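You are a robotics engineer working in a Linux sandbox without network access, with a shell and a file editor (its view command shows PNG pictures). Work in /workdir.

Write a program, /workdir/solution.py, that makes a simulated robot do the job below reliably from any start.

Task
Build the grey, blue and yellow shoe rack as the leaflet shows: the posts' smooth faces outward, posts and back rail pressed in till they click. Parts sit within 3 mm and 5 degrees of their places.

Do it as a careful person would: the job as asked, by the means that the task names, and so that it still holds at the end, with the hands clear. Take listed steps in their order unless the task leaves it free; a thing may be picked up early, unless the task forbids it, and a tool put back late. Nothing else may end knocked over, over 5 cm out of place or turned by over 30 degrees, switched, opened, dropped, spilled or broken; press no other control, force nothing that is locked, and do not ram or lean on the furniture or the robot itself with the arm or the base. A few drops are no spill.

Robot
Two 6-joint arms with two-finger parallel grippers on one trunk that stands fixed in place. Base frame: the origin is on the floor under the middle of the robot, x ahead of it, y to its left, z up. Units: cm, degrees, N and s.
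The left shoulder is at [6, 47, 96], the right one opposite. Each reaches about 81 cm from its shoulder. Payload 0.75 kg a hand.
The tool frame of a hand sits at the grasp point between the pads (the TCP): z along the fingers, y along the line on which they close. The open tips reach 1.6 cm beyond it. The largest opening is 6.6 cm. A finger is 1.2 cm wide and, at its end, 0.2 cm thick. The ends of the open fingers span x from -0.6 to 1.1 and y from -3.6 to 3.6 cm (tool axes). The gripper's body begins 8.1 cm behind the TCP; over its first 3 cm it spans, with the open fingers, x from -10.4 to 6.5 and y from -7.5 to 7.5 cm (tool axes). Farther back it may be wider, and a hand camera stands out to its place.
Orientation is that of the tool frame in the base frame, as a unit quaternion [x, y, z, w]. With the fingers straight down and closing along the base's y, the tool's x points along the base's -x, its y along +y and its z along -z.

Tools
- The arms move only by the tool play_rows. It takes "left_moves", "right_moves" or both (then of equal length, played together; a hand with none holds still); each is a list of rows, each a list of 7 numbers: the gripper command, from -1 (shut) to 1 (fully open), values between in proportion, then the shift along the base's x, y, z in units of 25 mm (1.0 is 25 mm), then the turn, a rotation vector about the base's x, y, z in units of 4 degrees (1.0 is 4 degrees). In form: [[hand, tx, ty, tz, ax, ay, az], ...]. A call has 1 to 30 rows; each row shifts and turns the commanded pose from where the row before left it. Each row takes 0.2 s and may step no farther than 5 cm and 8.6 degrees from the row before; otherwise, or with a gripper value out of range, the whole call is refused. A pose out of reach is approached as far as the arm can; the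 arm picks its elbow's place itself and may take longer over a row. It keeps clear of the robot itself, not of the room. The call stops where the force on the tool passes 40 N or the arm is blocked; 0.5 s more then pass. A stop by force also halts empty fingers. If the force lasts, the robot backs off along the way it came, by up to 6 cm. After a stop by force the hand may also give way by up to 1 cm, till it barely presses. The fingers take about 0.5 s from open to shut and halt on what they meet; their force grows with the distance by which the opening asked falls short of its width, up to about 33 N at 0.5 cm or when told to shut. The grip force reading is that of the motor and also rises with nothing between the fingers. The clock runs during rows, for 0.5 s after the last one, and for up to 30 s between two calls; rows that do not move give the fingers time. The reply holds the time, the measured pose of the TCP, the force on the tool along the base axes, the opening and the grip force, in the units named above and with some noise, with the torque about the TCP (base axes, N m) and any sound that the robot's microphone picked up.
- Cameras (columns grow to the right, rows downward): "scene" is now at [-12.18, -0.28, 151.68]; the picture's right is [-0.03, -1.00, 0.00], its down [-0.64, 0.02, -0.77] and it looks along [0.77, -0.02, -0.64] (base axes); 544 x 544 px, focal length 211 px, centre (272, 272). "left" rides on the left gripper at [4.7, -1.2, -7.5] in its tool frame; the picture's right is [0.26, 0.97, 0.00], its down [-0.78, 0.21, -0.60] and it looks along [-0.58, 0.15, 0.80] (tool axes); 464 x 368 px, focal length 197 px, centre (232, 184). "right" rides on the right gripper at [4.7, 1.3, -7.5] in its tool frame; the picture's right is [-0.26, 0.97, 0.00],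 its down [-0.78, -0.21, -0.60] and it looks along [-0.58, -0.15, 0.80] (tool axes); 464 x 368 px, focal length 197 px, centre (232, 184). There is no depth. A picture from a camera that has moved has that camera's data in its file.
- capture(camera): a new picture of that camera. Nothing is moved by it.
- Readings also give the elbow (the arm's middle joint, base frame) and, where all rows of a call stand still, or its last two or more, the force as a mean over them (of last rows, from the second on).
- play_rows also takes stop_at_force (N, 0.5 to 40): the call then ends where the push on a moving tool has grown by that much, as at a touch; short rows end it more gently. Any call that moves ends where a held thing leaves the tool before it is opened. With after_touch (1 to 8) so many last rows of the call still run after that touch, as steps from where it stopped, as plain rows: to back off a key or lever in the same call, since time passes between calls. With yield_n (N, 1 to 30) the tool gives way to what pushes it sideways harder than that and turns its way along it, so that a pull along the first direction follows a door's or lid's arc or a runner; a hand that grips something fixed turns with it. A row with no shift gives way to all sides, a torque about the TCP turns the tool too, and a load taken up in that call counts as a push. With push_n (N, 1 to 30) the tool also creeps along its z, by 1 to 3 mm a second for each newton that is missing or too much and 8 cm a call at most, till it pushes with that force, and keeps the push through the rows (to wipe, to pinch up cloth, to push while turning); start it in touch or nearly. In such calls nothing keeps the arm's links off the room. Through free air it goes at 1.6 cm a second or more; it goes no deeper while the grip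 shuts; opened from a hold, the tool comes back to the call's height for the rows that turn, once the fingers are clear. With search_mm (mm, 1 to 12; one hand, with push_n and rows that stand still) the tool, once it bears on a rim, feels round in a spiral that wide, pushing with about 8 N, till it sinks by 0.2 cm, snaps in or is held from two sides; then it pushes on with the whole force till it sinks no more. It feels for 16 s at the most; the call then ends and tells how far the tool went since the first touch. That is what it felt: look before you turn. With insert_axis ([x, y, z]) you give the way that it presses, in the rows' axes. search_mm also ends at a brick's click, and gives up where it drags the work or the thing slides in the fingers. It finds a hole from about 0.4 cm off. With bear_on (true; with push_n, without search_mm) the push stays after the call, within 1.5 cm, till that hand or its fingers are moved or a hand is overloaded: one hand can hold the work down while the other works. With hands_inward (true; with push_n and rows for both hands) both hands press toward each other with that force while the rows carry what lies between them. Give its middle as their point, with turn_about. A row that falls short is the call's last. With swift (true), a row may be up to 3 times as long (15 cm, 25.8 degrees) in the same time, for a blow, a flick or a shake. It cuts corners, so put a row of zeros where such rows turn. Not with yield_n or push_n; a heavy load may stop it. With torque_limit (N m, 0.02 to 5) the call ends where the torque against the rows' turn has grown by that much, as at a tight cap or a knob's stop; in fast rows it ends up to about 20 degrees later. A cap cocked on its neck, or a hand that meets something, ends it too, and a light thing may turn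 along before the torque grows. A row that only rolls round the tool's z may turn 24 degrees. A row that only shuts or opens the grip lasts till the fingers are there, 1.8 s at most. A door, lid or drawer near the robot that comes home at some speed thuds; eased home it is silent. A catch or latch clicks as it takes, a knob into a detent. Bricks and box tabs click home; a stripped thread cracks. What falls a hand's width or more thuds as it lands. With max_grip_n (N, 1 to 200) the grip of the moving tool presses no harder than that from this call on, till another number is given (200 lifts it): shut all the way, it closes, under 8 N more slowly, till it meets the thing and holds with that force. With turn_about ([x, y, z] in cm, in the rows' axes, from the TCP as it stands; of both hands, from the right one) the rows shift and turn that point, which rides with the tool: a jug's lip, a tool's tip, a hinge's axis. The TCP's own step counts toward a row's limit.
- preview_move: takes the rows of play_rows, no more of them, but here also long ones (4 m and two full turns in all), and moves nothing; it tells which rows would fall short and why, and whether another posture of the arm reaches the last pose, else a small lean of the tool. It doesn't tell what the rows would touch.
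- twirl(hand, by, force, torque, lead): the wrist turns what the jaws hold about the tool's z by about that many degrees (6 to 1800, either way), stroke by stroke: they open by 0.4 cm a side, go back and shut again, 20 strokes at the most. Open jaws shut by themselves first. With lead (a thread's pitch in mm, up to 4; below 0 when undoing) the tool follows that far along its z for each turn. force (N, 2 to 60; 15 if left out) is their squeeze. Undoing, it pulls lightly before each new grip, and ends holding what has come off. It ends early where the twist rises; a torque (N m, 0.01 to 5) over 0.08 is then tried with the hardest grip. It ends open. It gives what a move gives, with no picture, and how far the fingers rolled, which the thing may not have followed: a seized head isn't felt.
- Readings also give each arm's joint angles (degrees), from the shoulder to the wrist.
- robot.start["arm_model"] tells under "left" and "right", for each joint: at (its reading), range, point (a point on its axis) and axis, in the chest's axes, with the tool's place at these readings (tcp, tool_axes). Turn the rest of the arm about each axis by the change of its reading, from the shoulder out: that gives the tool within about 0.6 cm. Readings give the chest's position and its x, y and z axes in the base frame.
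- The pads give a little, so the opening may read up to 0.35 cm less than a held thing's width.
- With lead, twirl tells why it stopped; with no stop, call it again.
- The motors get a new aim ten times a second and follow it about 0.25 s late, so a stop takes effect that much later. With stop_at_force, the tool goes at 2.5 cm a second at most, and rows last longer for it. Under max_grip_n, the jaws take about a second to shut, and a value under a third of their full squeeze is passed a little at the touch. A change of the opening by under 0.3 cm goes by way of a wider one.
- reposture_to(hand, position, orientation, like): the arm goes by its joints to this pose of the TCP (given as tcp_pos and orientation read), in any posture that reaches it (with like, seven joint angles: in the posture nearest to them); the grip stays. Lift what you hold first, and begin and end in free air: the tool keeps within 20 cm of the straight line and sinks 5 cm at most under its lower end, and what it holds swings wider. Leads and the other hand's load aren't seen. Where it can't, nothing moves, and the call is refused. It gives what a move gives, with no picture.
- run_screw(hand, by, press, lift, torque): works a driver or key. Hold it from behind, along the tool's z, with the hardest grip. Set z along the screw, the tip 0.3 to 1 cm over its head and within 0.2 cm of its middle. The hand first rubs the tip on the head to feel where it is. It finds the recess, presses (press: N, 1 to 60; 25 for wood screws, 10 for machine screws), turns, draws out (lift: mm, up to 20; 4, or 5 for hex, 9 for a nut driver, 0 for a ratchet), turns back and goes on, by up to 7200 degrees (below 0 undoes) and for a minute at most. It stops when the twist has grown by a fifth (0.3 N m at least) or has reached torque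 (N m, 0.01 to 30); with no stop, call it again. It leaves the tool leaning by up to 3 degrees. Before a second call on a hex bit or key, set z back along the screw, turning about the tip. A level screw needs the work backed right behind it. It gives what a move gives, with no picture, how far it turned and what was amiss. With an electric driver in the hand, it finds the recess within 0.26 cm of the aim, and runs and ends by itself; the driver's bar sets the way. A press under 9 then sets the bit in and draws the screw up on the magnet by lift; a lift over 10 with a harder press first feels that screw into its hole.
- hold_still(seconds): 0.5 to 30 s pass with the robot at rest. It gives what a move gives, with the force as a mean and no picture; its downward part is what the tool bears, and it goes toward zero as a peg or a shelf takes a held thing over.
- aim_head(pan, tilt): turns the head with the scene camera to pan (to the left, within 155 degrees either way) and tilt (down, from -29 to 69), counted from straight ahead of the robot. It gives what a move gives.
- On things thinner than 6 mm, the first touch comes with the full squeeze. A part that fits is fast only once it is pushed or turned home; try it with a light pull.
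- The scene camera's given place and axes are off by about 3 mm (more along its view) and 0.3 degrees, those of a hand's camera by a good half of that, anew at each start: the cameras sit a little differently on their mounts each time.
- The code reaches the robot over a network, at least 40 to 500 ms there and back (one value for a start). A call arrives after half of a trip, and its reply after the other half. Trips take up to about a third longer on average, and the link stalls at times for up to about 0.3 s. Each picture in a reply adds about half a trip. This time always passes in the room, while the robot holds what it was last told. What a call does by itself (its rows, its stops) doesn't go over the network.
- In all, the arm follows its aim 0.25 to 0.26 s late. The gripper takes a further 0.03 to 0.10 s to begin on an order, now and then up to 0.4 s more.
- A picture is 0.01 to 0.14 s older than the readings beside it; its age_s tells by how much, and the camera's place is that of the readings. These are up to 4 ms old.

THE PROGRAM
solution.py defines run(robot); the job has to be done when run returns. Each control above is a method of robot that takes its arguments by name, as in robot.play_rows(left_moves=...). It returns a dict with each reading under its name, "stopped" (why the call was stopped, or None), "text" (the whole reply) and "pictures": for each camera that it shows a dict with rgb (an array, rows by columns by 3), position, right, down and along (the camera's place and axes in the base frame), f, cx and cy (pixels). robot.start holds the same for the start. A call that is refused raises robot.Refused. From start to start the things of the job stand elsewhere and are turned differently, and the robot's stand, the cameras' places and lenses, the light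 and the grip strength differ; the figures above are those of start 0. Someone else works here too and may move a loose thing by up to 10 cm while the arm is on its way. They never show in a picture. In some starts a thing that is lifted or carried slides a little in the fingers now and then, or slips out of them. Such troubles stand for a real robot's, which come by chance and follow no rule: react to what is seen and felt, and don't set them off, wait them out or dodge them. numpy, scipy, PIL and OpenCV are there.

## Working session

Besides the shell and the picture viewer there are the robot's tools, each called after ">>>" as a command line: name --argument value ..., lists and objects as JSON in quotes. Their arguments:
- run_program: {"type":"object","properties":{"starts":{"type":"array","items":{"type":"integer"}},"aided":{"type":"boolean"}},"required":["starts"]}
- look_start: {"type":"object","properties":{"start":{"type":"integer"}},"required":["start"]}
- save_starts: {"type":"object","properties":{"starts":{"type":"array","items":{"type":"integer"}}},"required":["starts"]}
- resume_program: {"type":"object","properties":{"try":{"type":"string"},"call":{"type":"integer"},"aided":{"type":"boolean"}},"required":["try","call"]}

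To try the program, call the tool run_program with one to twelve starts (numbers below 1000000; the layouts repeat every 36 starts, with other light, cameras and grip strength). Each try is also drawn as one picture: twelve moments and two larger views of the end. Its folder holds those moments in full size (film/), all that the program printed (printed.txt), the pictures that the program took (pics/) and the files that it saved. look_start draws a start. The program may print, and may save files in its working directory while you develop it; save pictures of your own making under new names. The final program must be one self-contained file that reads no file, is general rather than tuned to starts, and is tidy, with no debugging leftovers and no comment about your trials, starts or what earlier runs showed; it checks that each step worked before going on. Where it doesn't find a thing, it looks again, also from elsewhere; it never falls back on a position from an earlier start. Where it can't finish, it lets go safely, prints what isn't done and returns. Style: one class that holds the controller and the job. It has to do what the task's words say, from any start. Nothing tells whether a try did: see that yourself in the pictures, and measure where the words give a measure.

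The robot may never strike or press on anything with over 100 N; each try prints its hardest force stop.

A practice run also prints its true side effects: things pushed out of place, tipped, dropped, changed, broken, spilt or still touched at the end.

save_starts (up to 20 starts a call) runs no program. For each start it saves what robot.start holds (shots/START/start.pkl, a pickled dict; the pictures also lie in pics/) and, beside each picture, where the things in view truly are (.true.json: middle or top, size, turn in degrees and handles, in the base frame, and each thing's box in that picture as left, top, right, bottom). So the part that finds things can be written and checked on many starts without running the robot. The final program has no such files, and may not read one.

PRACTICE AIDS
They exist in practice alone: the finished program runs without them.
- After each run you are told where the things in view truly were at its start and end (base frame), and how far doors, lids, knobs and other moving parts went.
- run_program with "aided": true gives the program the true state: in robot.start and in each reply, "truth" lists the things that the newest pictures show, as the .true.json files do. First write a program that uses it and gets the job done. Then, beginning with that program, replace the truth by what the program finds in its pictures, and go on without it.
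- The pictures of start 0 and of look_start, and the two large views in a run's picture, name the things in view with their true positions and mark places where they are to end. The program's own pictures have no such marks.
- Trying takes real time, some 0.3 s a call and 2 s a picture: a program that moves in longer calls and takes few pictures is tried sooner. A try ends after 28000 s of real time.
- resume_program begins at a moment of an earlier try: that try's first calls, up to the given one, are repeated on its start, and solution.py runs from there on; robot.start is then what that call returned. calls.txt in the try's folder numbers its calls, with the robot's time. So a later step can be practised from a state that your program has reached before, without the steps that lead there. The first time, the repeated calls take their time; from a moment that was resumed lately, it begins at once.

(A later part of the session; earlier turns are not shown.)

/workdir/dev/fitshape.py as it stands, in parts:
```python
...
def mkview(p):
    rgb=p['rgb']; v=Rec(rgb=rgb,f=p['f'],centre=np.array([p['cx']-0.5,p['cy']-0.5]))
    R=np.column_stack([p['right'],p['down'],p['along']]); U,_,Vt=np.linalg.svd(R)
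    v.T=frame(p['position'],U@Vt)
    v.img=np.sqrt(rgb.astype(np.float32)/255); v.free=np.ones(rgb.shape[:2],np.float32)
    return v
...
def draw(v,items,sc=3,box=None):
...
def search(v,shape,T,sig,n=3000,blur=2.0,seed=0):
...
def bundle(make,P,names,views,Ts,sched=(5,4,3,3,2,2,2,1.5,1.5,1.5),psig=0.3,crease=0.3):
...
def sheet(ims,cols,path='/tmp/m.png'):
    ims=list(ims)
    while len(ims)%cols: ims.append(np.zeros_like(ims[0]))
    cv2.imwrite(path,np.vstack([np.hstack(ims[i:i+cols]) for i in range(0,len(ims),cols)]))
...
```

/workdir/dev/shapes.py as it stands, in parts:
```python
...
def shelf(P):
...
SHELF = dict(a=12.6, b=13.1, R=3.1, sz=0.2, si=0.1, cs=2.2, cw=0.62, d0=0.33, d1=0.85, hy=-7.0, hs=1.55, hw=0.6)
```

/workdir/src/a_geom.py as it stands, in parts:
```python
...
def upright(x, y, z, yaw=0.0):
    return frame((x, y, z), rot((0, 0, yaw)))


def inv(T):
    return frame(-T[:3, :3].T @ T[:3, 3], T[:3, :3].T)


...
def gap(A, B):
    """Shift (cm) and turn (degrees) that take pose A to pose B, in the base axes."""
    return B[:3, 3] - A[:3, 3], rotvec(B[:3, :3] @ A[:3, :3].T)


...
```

```bash
cd /workdir; cat src/b_see.py; cat dev/shapes.py; cat dev/fitshape.py
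```

```text
# ---------------------------------------------------------------- fitting meshes to pictures

def unknown(T, shift, turn):
    """A pose to be estimated, with the spread expected of it (cm and degrees, along its own axes)."""
    return Rec(T=T.copy(), prior=T.copy(), spread=np.r_[np.ones(3) * shift, np.ones(3) * turn])


def chained(chain):
    T = np.eye(4)
    for link in chain:
        T = T @ getattr(link, 'T', link) if isinstance(link, Rec) else T @ link
    return T


def pixels(view, points):
    """Picture coordinates of points given in the camera's frame."""
    return points[..., :2] / np.maximum(points[..., 2:], 0.05) * view.f + view.centre


def lookup(image, uv):
    uv = uv.astype(np.float32)
    return cv2.remap(image, uv[..., 0], uv[..., 1], cv2.INTER_LINEAR, borderMode=cv2.BORDER_REPLICATE)


def outline(view, shape, T, spacing):
    """Points along the edges of a mesh (at pose T in the camera's frame) that face the camera."""
    eye = inv(T)[:3, 3]
    A, B = shape.V[shape.index[:, 0]], shape.V[shape.index[:, 1]]
    front_l, front_r = np.sum((eye - A) * shape.left, 1) > 0, np.sum((eye - A) * shape.right, 1) > 0
    rim = front_l != front_r
    a, b = apply(T, A), apply(T, B)
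    edges = np.flatnonzero((rim | (shape.sharp & front_l)) & (np.maximum(a[:, 2], b[:, 2]) > 2))
    a, b = a[edges], b[edges]
    length = norm(np.cross(b - a, unit(a + b))) * view.f / np.maximum((a[:, 2] + b[:, 2]) / 2, 5)
    count = np.diff(np.floor(np.r_[0, np.cumsum(length)] / spacing + 0.5)).astype(int)
    edge = np.repeat(edges, count)
    t = (np.arange(count.sum()) - np.repeat(np.cumsum(count) - count, count) + 0.5) / np.repeat(count, count)
    point = A[edge] + t[:, None] * (B - A)[edge]
    along = unit(B - A)[edge] * np.where(front_l[edge], 1, -1)[:, None]
    kind = np.where(shape.mark[edge], 2, np.where(rim[edge], 0, 1))
    return Rec(point=point, along=along, kind=kind, edge=edge, t=t)


def placed(view, T, samples):
    """Depth, picture position and outward picture normal of outline points."""
    X = apply(T, samples.point)
    uv = pixels(view, X)
    tangent = unit(pixels(view, X + 0.01 * samples.along @ T[:3, :3].T) - uv)
    return X, uv, np.column_stack([-tangent[:, 1], tangent[:, 0]])


def depth_at(view, shape, T, uv):
    """Depth of the mesh's nearest face along the rays through the pixels; inf where they miss it."""
    depth = np.full(len(uv), np.inf)
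    tri = apply(T, shape.V)[shape.F]
    normal = shape.N @ T[:3, :3].T
    offset = np.sum(normal * tri[:, 0], 1)
    keep = (offset < 0) & (tri[:, :, 2].max(1) > 0)
    if not keep.any():
        return depth
    tri, normal, offset = tri[keep], normal[keep], offset[keep]
    some = np.arange(len(uv))
    if tri[:, :, 2].min() > 0.5:
        corners = pixels(view, tri).reshape(-1, 2)
        some = np.flatnonzero(np.all((uv >= corners.min(0)) & (uv <= corners.max(0)), 1))
    rays = np.column_stack([(uv[some] - view.centre) / view.f, np.ones(len(some))]).astype(np.float32)
    sides = np.cross(np.roll(tri, -1, 1), tri).astype(np.float32)
    hit = (rays @ sides[:, 0].T >= 0) & (rays @ sides[:, 1].T >= 0) & (rays @ sides[:, 2].T >= 0)
    i, k = np.nonzero(hit)
    np.minimum.at(depth, some[i], offset[k] / np.minimum(np.sum(rays[i] * normal[k], 1), -1e-9))
    return depth


def select(samples, keep):
    return Rec(**{name: value[keep] for name, value in vars(samples).items()})
def bend(s, inset, radius):
    """point of the corner line (outer faces on x=0 and y=0, corner towards +x+y) at arc length s from the middle"""
    s = np.asarray(s, float); q = radius * np.pi / 4
    a = np.clip(s, -q, q) / radius + np.pi / 4
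    r = radius - inset; extra = s - np.clip(s, -q, q)
    return np.stack([-radius + r * np.cos(a) - extra * np.sin(a), -radius + r * np.sin(a) + extra * np.cos(a)], -1)

KZ = np.array([0, 0.012, 0.035, 0.07, 0.11, 0.16, 0.25, 0.45, 0.62, 0.74, 0.82, 0.88, 0.93, 0.965, 0.988, 1.0])
def post(P, corner):
    place = (lambda s, d: bend(s, d, P['R'])) if corner else (lambda s, d: np.stack([-d + 0 * np.asarray(s, float), np.asarray(s, float)], -1))
    H, t = P['H'], P['t']
    W = [P['w0'], P['w0']] + [P['w%d' % i] for i in range(2, 14)] + [P['w15'], P['w15']]
    rings = []
    u = np.linspace(-1, 1, 9 if corner else 2)
    for z, w in zip(KZ * H, W):
        c = P['c']
        s = u * (w - c)
        if corner:
            q = min(P['R'] * np.pi / 4, w - c - 0.02)
            s = np.r_[-(w - c), np.linspace(-q, q, 7), w - c]
        outer = np.vstack([place(-w, c), place(s, 0), place(w, c)])
        inner = place(np.r_[-w, s, w], t)
        rings.append(np.column_stack([np.vstack([outer, inner[::-1]]), np.full(2 * len(outer), z)]))
    pieces = [loft(rings)]
    def peg(s, hw, d0, d1, z0, z1):
        return prism([place(s - hw, d0), place(s + hw, d0), place(s + hw, d1), place(s - hw, d1)], z0, z1)
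    for sg in (-1, 1): pieces.append(peg(sg * P['ps'], P['pw'], P['pd0'], P['pd1'], -P['pl'], 0))
    for s in ([0] if corner else [-P['ts'], 0, P['ts']]): pieces.append(peg(s, P['tw'], P['td0'], P['td1'], H, 15.9 - P['pl']))
    return mesh(pieces)
SIDE = dict(H=13.2, t=0.75, c=0.15, pl=1.4, ps=1.55, pw=0.55, pd0=0.22, pd1=0.58, ts=3.15, tw=0.55, td0=0.22, td1=0.58, w0=3.3, w15=3.85,
            **{'w%d' % i: w for i, w in zip(range(2, 14), [2.7, 2.15, 1.8, 1.65, 1.55, 1.55, 1.62, 1.8, 2.05, 2.4, 2.9, 3.35])})
CORNER = dict(R=3.0, H=13.2, t=0.7, c=0.15, pl=1.4, ps=2.1, pw=0.55, pd0=0.22, pd1=0.58, tw=0.7, td0=0.2, td1=0.55, w0=3.1, w15=3.75,
            **{'w%d' % i: w for i, w in zip(range(2, 14), [2.7, 2.3, 2.05, 1.95, 1.9, 1.9, 1.9, 2.0, 2.15, 2.4, 2.85, 3.3])})

def rounded(a, b, R, inset, n=7):
    s = np.linspace(-1, 1, n) * R * np.pi / 4
    c = bend(s, inset, R) + (a, b)
    return np.vstack([c, (c * (-1, 1))[::-1], -c, (c * (1, -1))[::-1]])
def shelf(P):
    a, b, R = P['a'], P['b'], P['R']
    rings = [np.column_stack([rounded(a, b, R, i), np.full(28, z)]) for z, i in ((-1.7, 0), (-P['sz'], 0), (0, P['si']))]
    marks = []
    for sx in (1, -1):
        outl = []
        for s in (-P['cs'], P['cs']):
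            outl.append(np.array([bend(s + k * P['cw'], d, R) + (a, b) for k, d in ((-1, P['d0']), (1, P['d0']), (1, P['d1']), (-1, P['d1']))]))
        for y in (P['hy'] - P['hs'], P['hy'] + P['hs']):
            outl.append(np.array([(a - d, y + k * P['hw']) for k, d in ((-1, P['d0']), (1, P['d0']), (1, P['d1']), (-1, P['d1']))]))
        for o in outl: marks.append(np.column_stack([(o * (sx, 1))[::sx], np.zeros(4)]))
    return mesh([loft(rings)], marks)
SHELF = dict(a=12.6, b=13.1, R=3.1, sz=0.2, si=0.1, cs=2.2, cw=0.62, d0=0.33, d1=0.85, hy=-7.0, hs=1.55, hw=0.6)
import pickle,sys
exec(open('src/a_geom.py').read()); exec(open('src/b_see.py').read()); exec(open('dev/shapes.py').read())
np.set_printoptions(precision=3,suppress=True,linewidth=170)
def mkview(p):
    rgb=p['rgb']; v=Rec(rgb=rgb,f=p['f'],centre=np.array([p['cx']-0.5,p['cy']-0.5]))
    R=np.column_stack([p['right'],p['down'],p['along']]); U,_,Vt=np.linalg.svd(R)
    v.T=frame(p['position'],U@Vt)
    v.img=np.sqrt(rgb.astype(np.float32)/255); v.free=np.ones(rgb.shape[:2],np.float32)
    return v
def vis(v,shape,T,sp=3,others=()):
    s=outline(v,shape,T,sp); X,uv,n=placed(v,T,s)
    h,w=v.rgb.shape[:2]
    ok=(uv[:,0]>3)&(uv[:,0]<w-4)&(uv[:,1]>3)&(uv[:,1]<h-4)&(X[:,2]>2)
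    d=depth_at(v,shape,T,uv+n*0.3*(s.kind==0)[:,None])
    ok&=d>X[:,2]-0.2
    for sh,To in others: ok&=depth_at(v,sh,To,uv)>X[:,2]
    ok&=lookup(v.free,uv[None])[0]>0.9
    return select(s,ok)
def measure(v,uv,n,r):
    o=np.arange(-r-1,r+1.01,0.5); t=np.column_stack([n[:,1],-n[:,0]])
    P=uv[:,None]+o[None,:,None]*n[:,None]
    c=(lookup(v.img,P)+lookup(v.img,P+t[:,None])+lookup(v.img,P-t[:,None]))/3
    g=norm(c[:,2:]-c[:,:-2]); o=o[1:-1]
    pk=(g[:,1:-1]>=g[:,2:])&(g[:,1:-1]>=g[:,:-2])
    sc=np.minimum(g[:,1:-1],0.1)*pk*np.exp(-0.5*(o[1:-1]/(0.7*r))**2)
    k=sc.argmax(1)+1; i=np.arange(len(k))
    a,b,c=g[i,k-1],g[i,k],g[i,k+1]
    return o[k]+0.5*0.5*(a-c)/np.minimum(a-2*b+c,-1e-6), np.clip((sc.max(1)-0.012)/0.04,0,1)
def draw(v,items,sc=3,box=None):
    im=(255*(v.rgb[:,:,::-1]/255.)**0.75).astype(np.uint8)
    im=cv2.resize(im,None,fx=sc,fy=sc,interpolation=cv2.INTER_CUBIC)
    U=[]
    for shape,T in items:
        s=vis(v,shape,T,1.5); X,uv,n=placed(v,T,s); U.append(uv)
        for p,k in zip(uv,s.kind): cv2.circle(im,tuple(np.round((p+0.5)*sc-0.5).astype(int)),1 if sc>3 else 0,[(0,0,255),(0,255,0),(255,0,255)][k],-1)
    if box:
        U=np.vstack(U); c=(U.min(0)+U.max(0))/2*sc if len(U) else np.zeros(2)
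        im=cv2.getRectSubPix(im,box,tuple(float(round(x)) for x in c))
    return np.ascontiguousarray(im[::-1,::-1])
def search(v,shape,T,sig,n=3000,blur=2.0,seed=0):
    rng=np.random.default_rng(seed)
    g=cv2.GaussianBlur(v.img,(0,0),1.0); gx=cv2.Sobel(g,-1,1,0)/8; gy=cv2.Sobel(g,-1,0,1)/8
    for blur,k in ((4,1),(3,0.5),(2,0.25),(1,0.12)):
        maps=np.stack([cv2.GaussianBlur(np.minimum(norm(gx*np.cos(a)+gy*np.sin(a)),0.03)-0.6*np.minimum(norm(-gx*np.sin(a)+gy*np.cos(a)),0.03),(0,0),blur)*v.free for a in np.arange(8)*np.pi/8])
        s=vis(v,shape,T,4); s=select(s,s.kind!=1); X,uv,nn=placed(v,T,s); c=X.mean(0)
        b=np.round(np.arctan2(nn[:,1],nn[:,0])/np.pi*8).astype(int)%8
        d=rng.normal(size=(n,6))*sig*k; d[0]=0
        R=Rotation.from_rotvec(d[:,3:],degrees=True).as_matrix()
        U=np.round(pixels(v,np.einsum('hij,nj->hni',R,X-c)+c+d[:,None,:3])).astype(int)
        sc=maps[b[None],np.clip(U[...,1],0,367),np.clip(U[...,0],0,463)].mean(1)
        j=sc.argmax(); T=moved(T,d[j,:3],d[j,3:],c)
    return T
def bundle(make,P,names,views,Ts,sched=(5,4,3,3,2,2,2,1.5,1.5,1.5),psig=0.3,crease=0.3):
    P=dict(P); P0=dict(P); nv=len(views); m=len(names)
    for r in sched:
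        shape=make(P); dV=[(make({**P,k:P[k]+1e-4}).V-shape.V)/1e-4 for k in names]
        Js,rs,ws=[],[],[]
        for j,(v,T) in enumerate(zip(views,Ts)):
            s=vis(v,shape,T,2); X,uv,n=placed(v,T,s); d,w=measure(v,uv,n,r); w=w*np.where(s.kind==1,crease,1)
            g=np.column_stack([n,-np.sum(n*X[:,:2],1)/X[:,2]])*v.f/X[:,2:]
            J=np.zeros((len(d),m+6*nv)); J[:,m+6*j:m+6*j+3]=g; J[:,m+6*j+3:m+6*j+6]=np.radians(np.cross(X-T[:3,3],g))
            ia,ib=shape.index[s.edge].T
            for k in range(m): J[:,k]=np.sum(((dV[k][ia]*(1-s.t[:,None])+dV[k][ib]*s.t[:,None])@T[:3,:3].T)*g,1)
            Js.append(J);rs.append(d);ws.append(w)
        J=np.vstack(Js);d=np.concatenate(rs);w0=np.concatenate(ws); x=np.zeros(J.shape[1])
        L=np.r_[np.full(m,1/psig**2),np.tile([1,1,1,.05,.05,.05],nv)]; x0=np.r_[[P0[k]-P[k] for k in names],np.zeros(6*nv)]
        for it in range(6):
            e=d-J@x; w=w0/(1+(e/(0.25*r))**2)**(1 if it<2 else 2)
            A=(J*w[:,None]).T@J+np.diag(L); x=np.linalg.solve(A,(J*w[:,None]).T@d+L*x0)
        for k,nm in enumerate(names): P[nm]+=x[k]
        for j in range(nv): Ts[j]=moved(Ts[j],x[m+6*j:m+6*j+3],x[m+6*j+3:m+6*j+6])
    e=d-J@x; print('rms',np.sqrt(np.sum(w*e*e)/w.sum()),'inl',np.mean(np.abs(e[w0>0.5])<0.6))
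    sd=np.sqrt(np.diag(np.linalg.inv(A)))*0.5
    print({k:(round(float(P[k]),3),round(float(sd[i]),3)) for i,k in enumerate(names)})
    return P
def sheet(ims,cols,path='/tmp/m.png'):
    ims=list(ims)
    while len(ims)%cols: ims.append(np.zeros_like(ims[0]))
    cv2.imwrite(path,np.vstack([np.hstack(ims[i:i+cols]) for i in range(0,len(ims),cols)]))
def tool(r,h): return frame(r[h+'_tcp_pos'],Rotation.from_quat(r[h+'_orientation']).as_matrix())
```

View /workdir/start0/pics/000_scene.png

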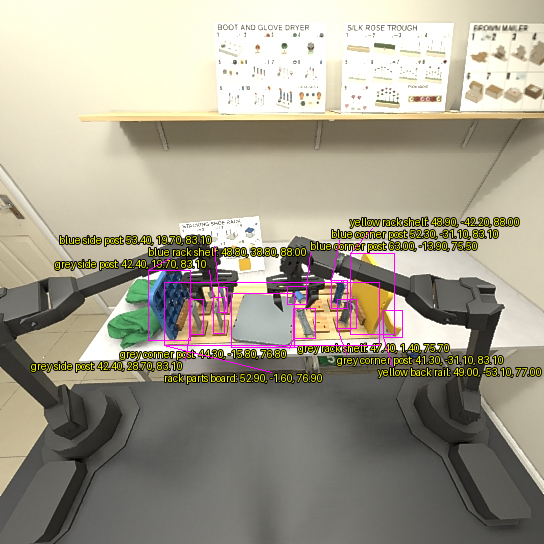

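```bash
cd /workdir; ls start0 start0/pics shots/3 shots/3/pics; cat shots/3/pics/*scene.true.json | head -c 5000; cat dev/mont.py dev/crop.py dev/fake.py; cat /tmp/f1.py
```

```text
shots/3:
pics
start.pkl

shots/3/pics:
000_left.json
000_left.png
000_left.true.json
000_right.json
000_right.png
000_right.true.json
000_scene.json
000_scene.png
000_scene.true.json

start0:
pics

start0/pics:
000_left.json
000_left.png
000_right.json
000_right.png
000_scene.json
000_scene.png
{"time_s": 0.0, "things": [{"name": "grey rack shelf", "centre": [45.0, -10.0, 75.7], "size": [25.2, 26.2, 1.7], "yaw": 84.0, "tilt": 0, "foot_top_z": [74.9, 76.6], "box": [239, 199, 305, 255]}, {"name": "grey corner post", "centre": [34.1, -32.2, 83.1], "size": [4.4, 4.4, 15.9], "yaw": -89.0, "tilt": 0, "foot_top_z": [75.1, 91.0], "box": [327, 208, 349, 241]}, {"name": "grey corner post", "centre": [34.3, -41.2, 83.1], "size": [4.4, 4.4, 15.9], "yaw": -89.0, "tilt": 0, "foot_top_z": [75.1, 91.0], "box": [349, 205, 375, 237]}, {"name": "grey side post", "centre": [34.1, 9.6, 83.1], "size": [0.8, 7.7, 15.9], "yaw": -89.0, "tilt": 0, "foot_top_z": [75.1, 91.0], "box": [212, 220, 225, 261]}, {"name": "grey side post", "centre": [33.9, 18.6, 83.1], "size": [0.8, 7.7, 15.9], "yaw": -89.0, "tilt": 0, "foot_top_z": [75.1, 91.0], "box": [184, 224, 200, 265]}, {"name": "blue rack shelf", "centre": [40.2, 28.9, 88.0], "size": [25.2, 26.2, 1.7], "yaw": 1.0, "tilt": 90, "foot_top_z": [74.9, 101.1], "box": [130, 176, 174, 276]}, {"name": "blue corner post", "centre": [45.1, -32.0, 83.1], "size": [4.4, 4.4, 15.9], "yaw": -89.0, "tilt": 0, "foot_top_z": [75.1, 91.0], "box": [319, 185, 339, 219]}, {"name": "blue corner post", "centre": [45.3, -41.0, 83.1], "size": [4.4, 4.4, 15.9], "yaw": -89.0, "tilt": 0, "foot_top_z":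 [75.1, 91.0], "box": [341, 182, 363, 216]}, {"name": "blue side post", "centre": [45.1, 9.9, 83.1], "size": [0.8, 7.7, 15.9], "yaw": -89.0, "tilt": 0, "foot_top_z": [75.1, 91.0], "box": [211, 200, 222, 237]}, {"name": "blue side post", "centre": [44.9, 18.9, 83.1], "size": [0.8, 7.7, 15.9], "yaw": -89.0, "tilt": 0, "foot_top_z": [75.1, 91.0], "box": [184, 204, 198, 240]}, {"name": "yellow rack shelf", "centre": [42.1, -52.1, 88.0], "size": [25.2, 26.2, 1.7], "yaw": 1.0, "tilt": 90, "foot_top_z": [74.9, 101.1], "box": [361, 142, 423, 241]}, {"name": "yellow back rail", "centre": [55.9, -37.8, 77.9], "size": [25.0, 3.7, 6.0], "yaw": -89.0, "tilt": 0, "foot_top_z": [74.9, 80.8], "box": [302, 182, 362, 204]}, {"name": "rack parts board", "centre": [45.1, -11.5, 76.9], "size": [88.0, 34.0, 5.9], "yaw": -89.0, "tilt": 0, "foot_top_z": [74.0, 79.9], "box": [162, 183, 393, 282]}, {"name": "green football shirt", "centre": [39.6, 44.7, 77.0], "corners": [[29.2, 47.8, 74.2], [33.6, 36.8, 77.5], [47.7, 38.8, 79.0], [42.6, 57.2, 75.9]], "top_z": 81.8, "own_corners": [[36.1, 45.8, 74.1], [37.1, 51.6, 74.2], [35.2, 47.9, 76.3], [43.1, 44.7, 74.1]], "lies_open": 0.21, "neck": [43.0, 51.1, 74.2], "box": [87, 232, 150, 283]}]}import cv2,sys,pickle,numpy as np
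run=sys.argv[1]; idx=sys.argv[2]; sc=float(sys.argv[3]) if len(sys.argv)>3 else 1.7; cols=int(sys.argv[4]) if len(sys.argv)>4 else 2
L=pickle.load(open(f'{run}/log.pkl','rb'))
idx=list(range(len(L))) if idx=='all' else [int(i) for i in idx.split(',')]
ims=[]
for i in idx:
    l=L[i]; im=l[2]['pictures'][l[1]]['rgb'][:,:,::-1]
    if l[1]!='scene': im=im[::-1,::-1]
    else: im=cv2.resize(im,(464,464))[48:416]
    im=cv2.resize(np.ascontiguousarray(im),None,fx=sc,fy=sc,interpolation=cv2.INTER_CUBIC)
    cv2.putText(im,f'{i} {l[0]}',(5,20),0,0.6,(0,0,255),2); ims.append(im)
while len(ims)%cols: ims.append(np.zeros_like(ims[0]))
cv2.imwrite(sys.argv[5] if len(sys.argv)>5 else '/tmp/m.png',np.vstack([np.hstack(ims[i:i+cols]) for i in range(0,len(ims),cols)]))
import cv2,sys,pickle,numpy as np
# run, list of idx:x0:y0:w:h (in rotated 180 coords), scale
run=sys.argv[1]; sc=float(sys.argv[3]); cols=int(sys.argv[4])
L=pickle.load(open(f'{run}/log.pkl','rb'))
ims=[]
for spec in sys.argv[2].split(','):
    i,x0,y0,w,h=map(int,spec.split(':'))
    l=L[i]; im=l[2]['pictures'][l[1]]['rgb'][:,:,::-1]
    if l[1]!='scene': im=im[::-1,::-1]
    im=(255*(im[y0:y0+h,x0:x0+w]/255.)**0.7).astype(np.uint8)
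    im=cv2.resize(np.ascontiguousarray(im),None,fx=sc,fy=sc,interpolation=cv2.INTER_CUBIC)
    cv2.putText(im,f'{i} {l[0]}',(5,20),0,0.6,(0,0,255),2); ims.append(im)
while len(ims)%cols: ims.append(np.zeros_like(ims[0]))
cv2.imwrite(sys.argv[5] if len(sys.argv)>5 else '/tmp/m.png',np.vstack([np.hstack(ims[i:i+cols]) for i in range(0,len(ims),cols)]))
"""kinematic dry run: catches IK / branch trouble before using the simulator"""
import sys,pickle,numpy as np
src=open('solution.py').read(); G={}; exec(src,G)
Rot=G['Rot']
class Fake:
    def __init__(s,n):
        s.start=pickle.load(open(f'shots/{n}/start.pkl','rb')); s.r=dict(s.start)
    def play_rows(s,**k):
        for h in ('left','right'):
            for row in k.get(h+'_moves',[]):
                p=np.array(s.r[h+'_tcp_pos'])+2.5*np.array(row[1:4]); R=G['rmat'](4*np.array(row[4:]))@Rot.from_quat(s.r[h+'_orientation']).as_matrix()
                q0=np.delete(np.array(s.r[h+'_joint angles']),2); sol=G['ik_all'](h,p,R)
                if not sol: print('!!! path no ik',h,p); continue
                q=min(sol,key=lambda q:np.abs(q-q0).sum())
                if np.abs(q-q0).max()>40: print('!!! jump',h,q0,q)
                s.r[h+'_tcp_pos']=p; s.r[h+'_orientation']=Rot.from_matrix(R).as_quat(); s.r[h+'_joint angles']=np.insert(q,2,0)
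        return dict(s.r)
    def capture(s,camera): return {'pictures':s.start['pictures'],'truth':[]}
G['X'].save=lambda s:None
G['run'](Fake(int(sys.argv[1])))
exec(open('dev/fitshape.py').read())
corner=sys.argv[1]=='c'
L=pickle.load(open('runs/010_start%d/log.pkl'%(3 if corner else 5),'rb'))
h='right' if corner else 'left'
DOWN=rot((0,180,0))
G=inv(frame([34.9,-33,89],rot((0,0,45))@DOWN))@upright(35.8,-33.9,76.5,-90) if corner else inv(frame([35,24.4,89],DOWN))@upright(35,24,76.5,-90)
P=dict(CORNER if corner else SIDE); P['c']=0.08; make=lambda P:post(P,corner)
views=[];Ts=[]
for i in range(21):
    if not corner and i in (7,19): continue
    l=L[i]; v=mkview(l[2]['pictures'][l[1]]); Th=inv(v.T)@tool(l[3],h); T=Th@G
    T=search(v,make(P),T,np.array([1.2,1.2,1.0,3,3,3]),6000)
    views.append(v);Ts.append(T)
names=[k for k in P if k!='c']
bundle(make,P,[],views,Ts,sched=(6,5,4,3))
P=bundle(make,P,names,views,Ts,sched=(5,4,4,3,3,3))
for j,v in enumerate(views): Ts[j]=search(v,make(P),Ts[j],np.array([.3,.3,.6,2,2,2]),6000)
bundle(make,P,[],views,Ts,sched=(4,3,3))
P=bundle(make,P,names,views,Ts)
pickle.dump((P,Ts),open('/tmp/fit_%s.pkl'%sys.argv[1],'wb'))
sheet([draw(v,[(make(P),T)],2.2,(240,560)) for v,T in zip(views,Ts)],7)
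```

```bash
cd /workdir; python3 dev/mont.py runs/006_start3 0,1,3,5,6,9,10,14 1.05 2 /tmp/m.png; python3 dev/mont.py runs/005_start5 all 1.0 3 /tmp/m2.png
```

```text
(no output)
```

View /tmp/m.png

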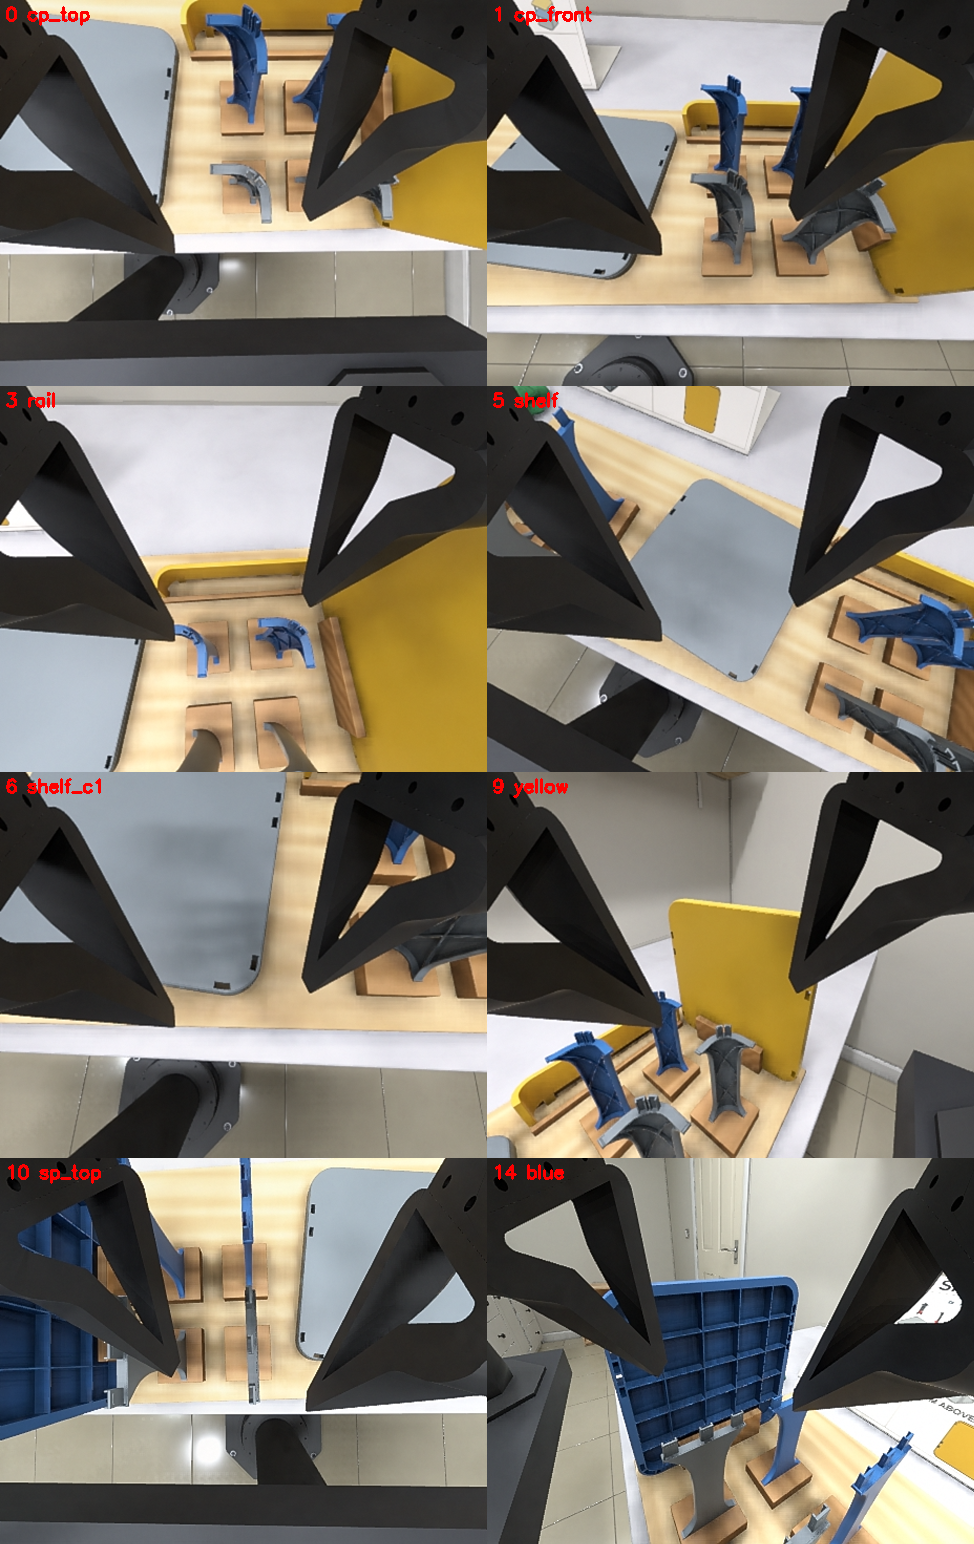

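View /tmp/m2.png

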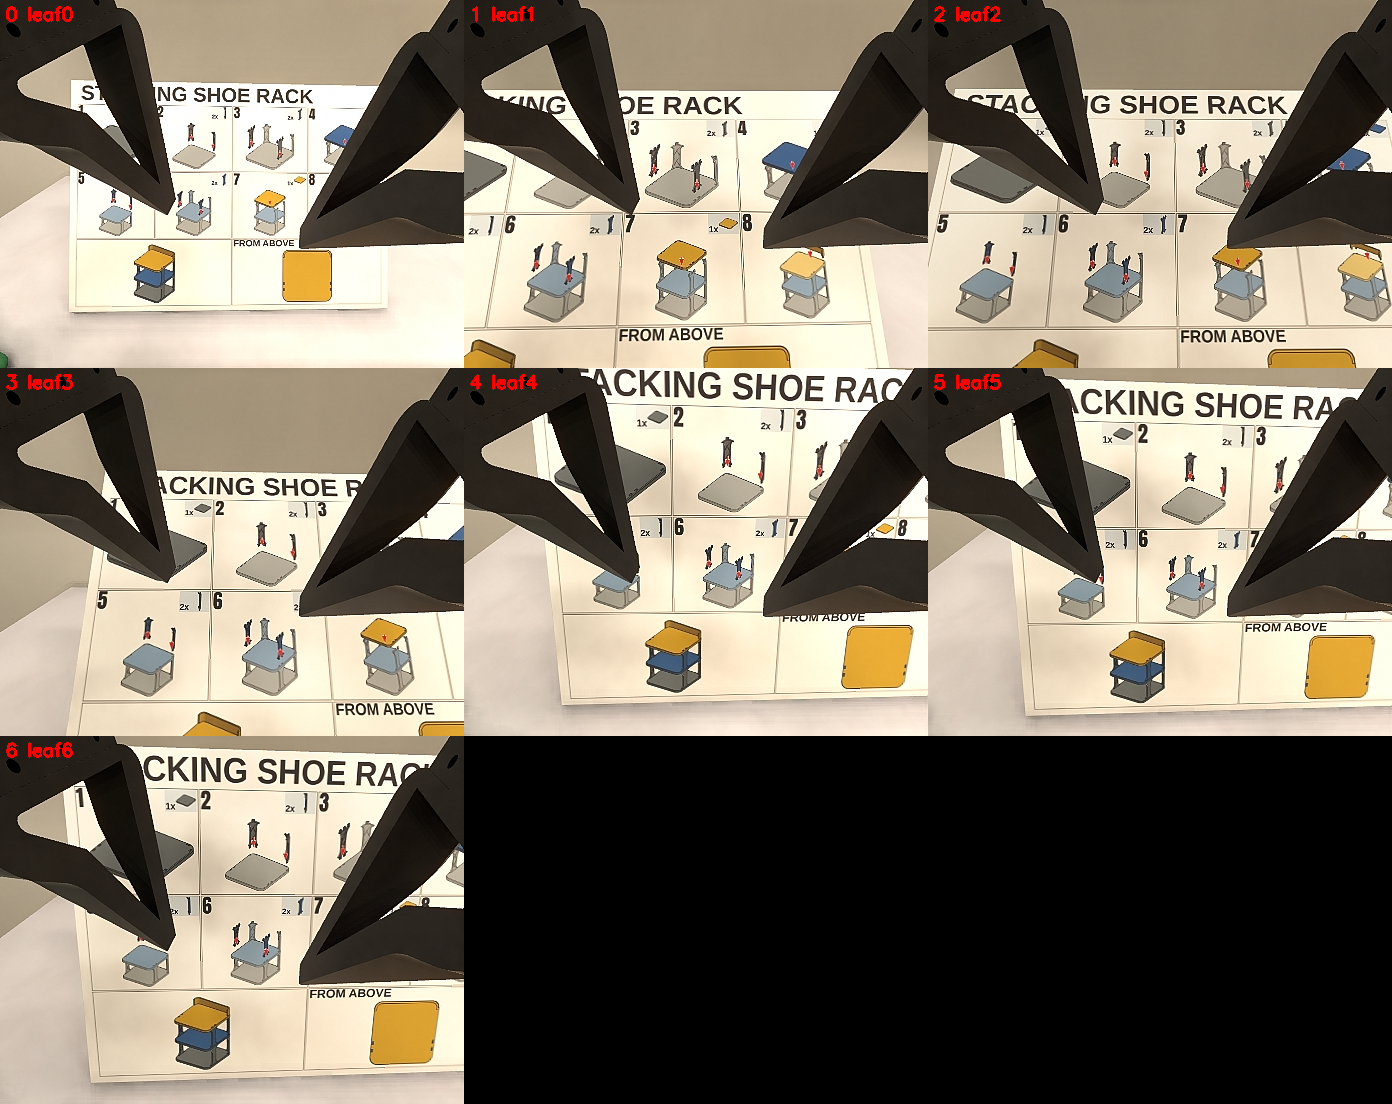

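```bash
cd /workdir; cat > /tmp/f2.py <<'E'
exec(open('dev/fitshape.py').read())
L=pickle.load(open('runs/006_start3/log.pkl','rb'))
P=dict(SHELF); views=[];Ts=[]
W=upright(45,-10,76.6,84)
for i in (0,1,5,6,7,8,10,13):
    l=L[i]; v=mkview(l[2]['pictures'][l[1]]); T=inv(v.T)@W
    dark=(v.rgb.max(2)<60).astype(np.uint8); dark=cv2.morphologyEx(dark,cv2.MORPH_OPEN,np.ones((17,17),np.uint8))
    v.free=1-cv2.dilate(dark,np.ones((7,7),np.uint8)).astype(np.float32)
    T=search(v,shelf(P),T,np.array([1.0,1.0,0.7,2,2,2]),8000)
    views.append(v);Ts.append(T)
bundle(shelf,P,[],views,Ts,sched=(6,5,4,3))
P=bundle(shelf,P,[k for k in P if k not in 'ab'],views,Ts,sched=(8,7,6,5,4,4,3,3,3,2,2),crease=0.6)
pickle.dump((P,Ts),open('/tmp/fit_sh.pkl','wb'))
for v,T in zip(views,Ts): print(np.round(gap(v.T,W@inv(T)),2).ravel())
sheet([draw(v,[(shelf(P),T)],1.5) for v,T in zip(views,Ts)],3)
E
python3 /tmp/f2.py
```

```text
rms 0.26424174355929775 inl 0.8290282902829028
{}
rms 0.19498502294557532 inl 0.8507185906351414
{'R': (2.888, 0.02), 'sz': (0.299, 0.084), 'si': (0.057, 0.007), 'cs': (2.2, 0.015), 'cw': (0.729, 0.008), 'd0': (0.302, 0.009), 'd1': (0.833, 0.01), 'hy': (-7.156, 0.032), 'hs': (1.551, 0.015), 'hw': (0.922, 0.013)}
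[-0.05  0.79 -0.37 -2.69 -0.95  0.33]
[ 0.81 -0.2   1.4  -1.94  1.65  1.34]
[-0.31  0.09  0.08 -1.32 -1.08 -0.09]
[-0.91 -0.08  0.61 -0.57 -2.79  1.45]
[ 0.05  0.27  0.32 -1.15  0.18  0.46]
[ 0.31  0.02  0.37 -0.68  1.19  0.82]
[-0.11 -0.42  0.11  1.77 -1.3  -1.97]
[-0.53 -0.57 -0.16  1.69 -2.12 -2.17]
```

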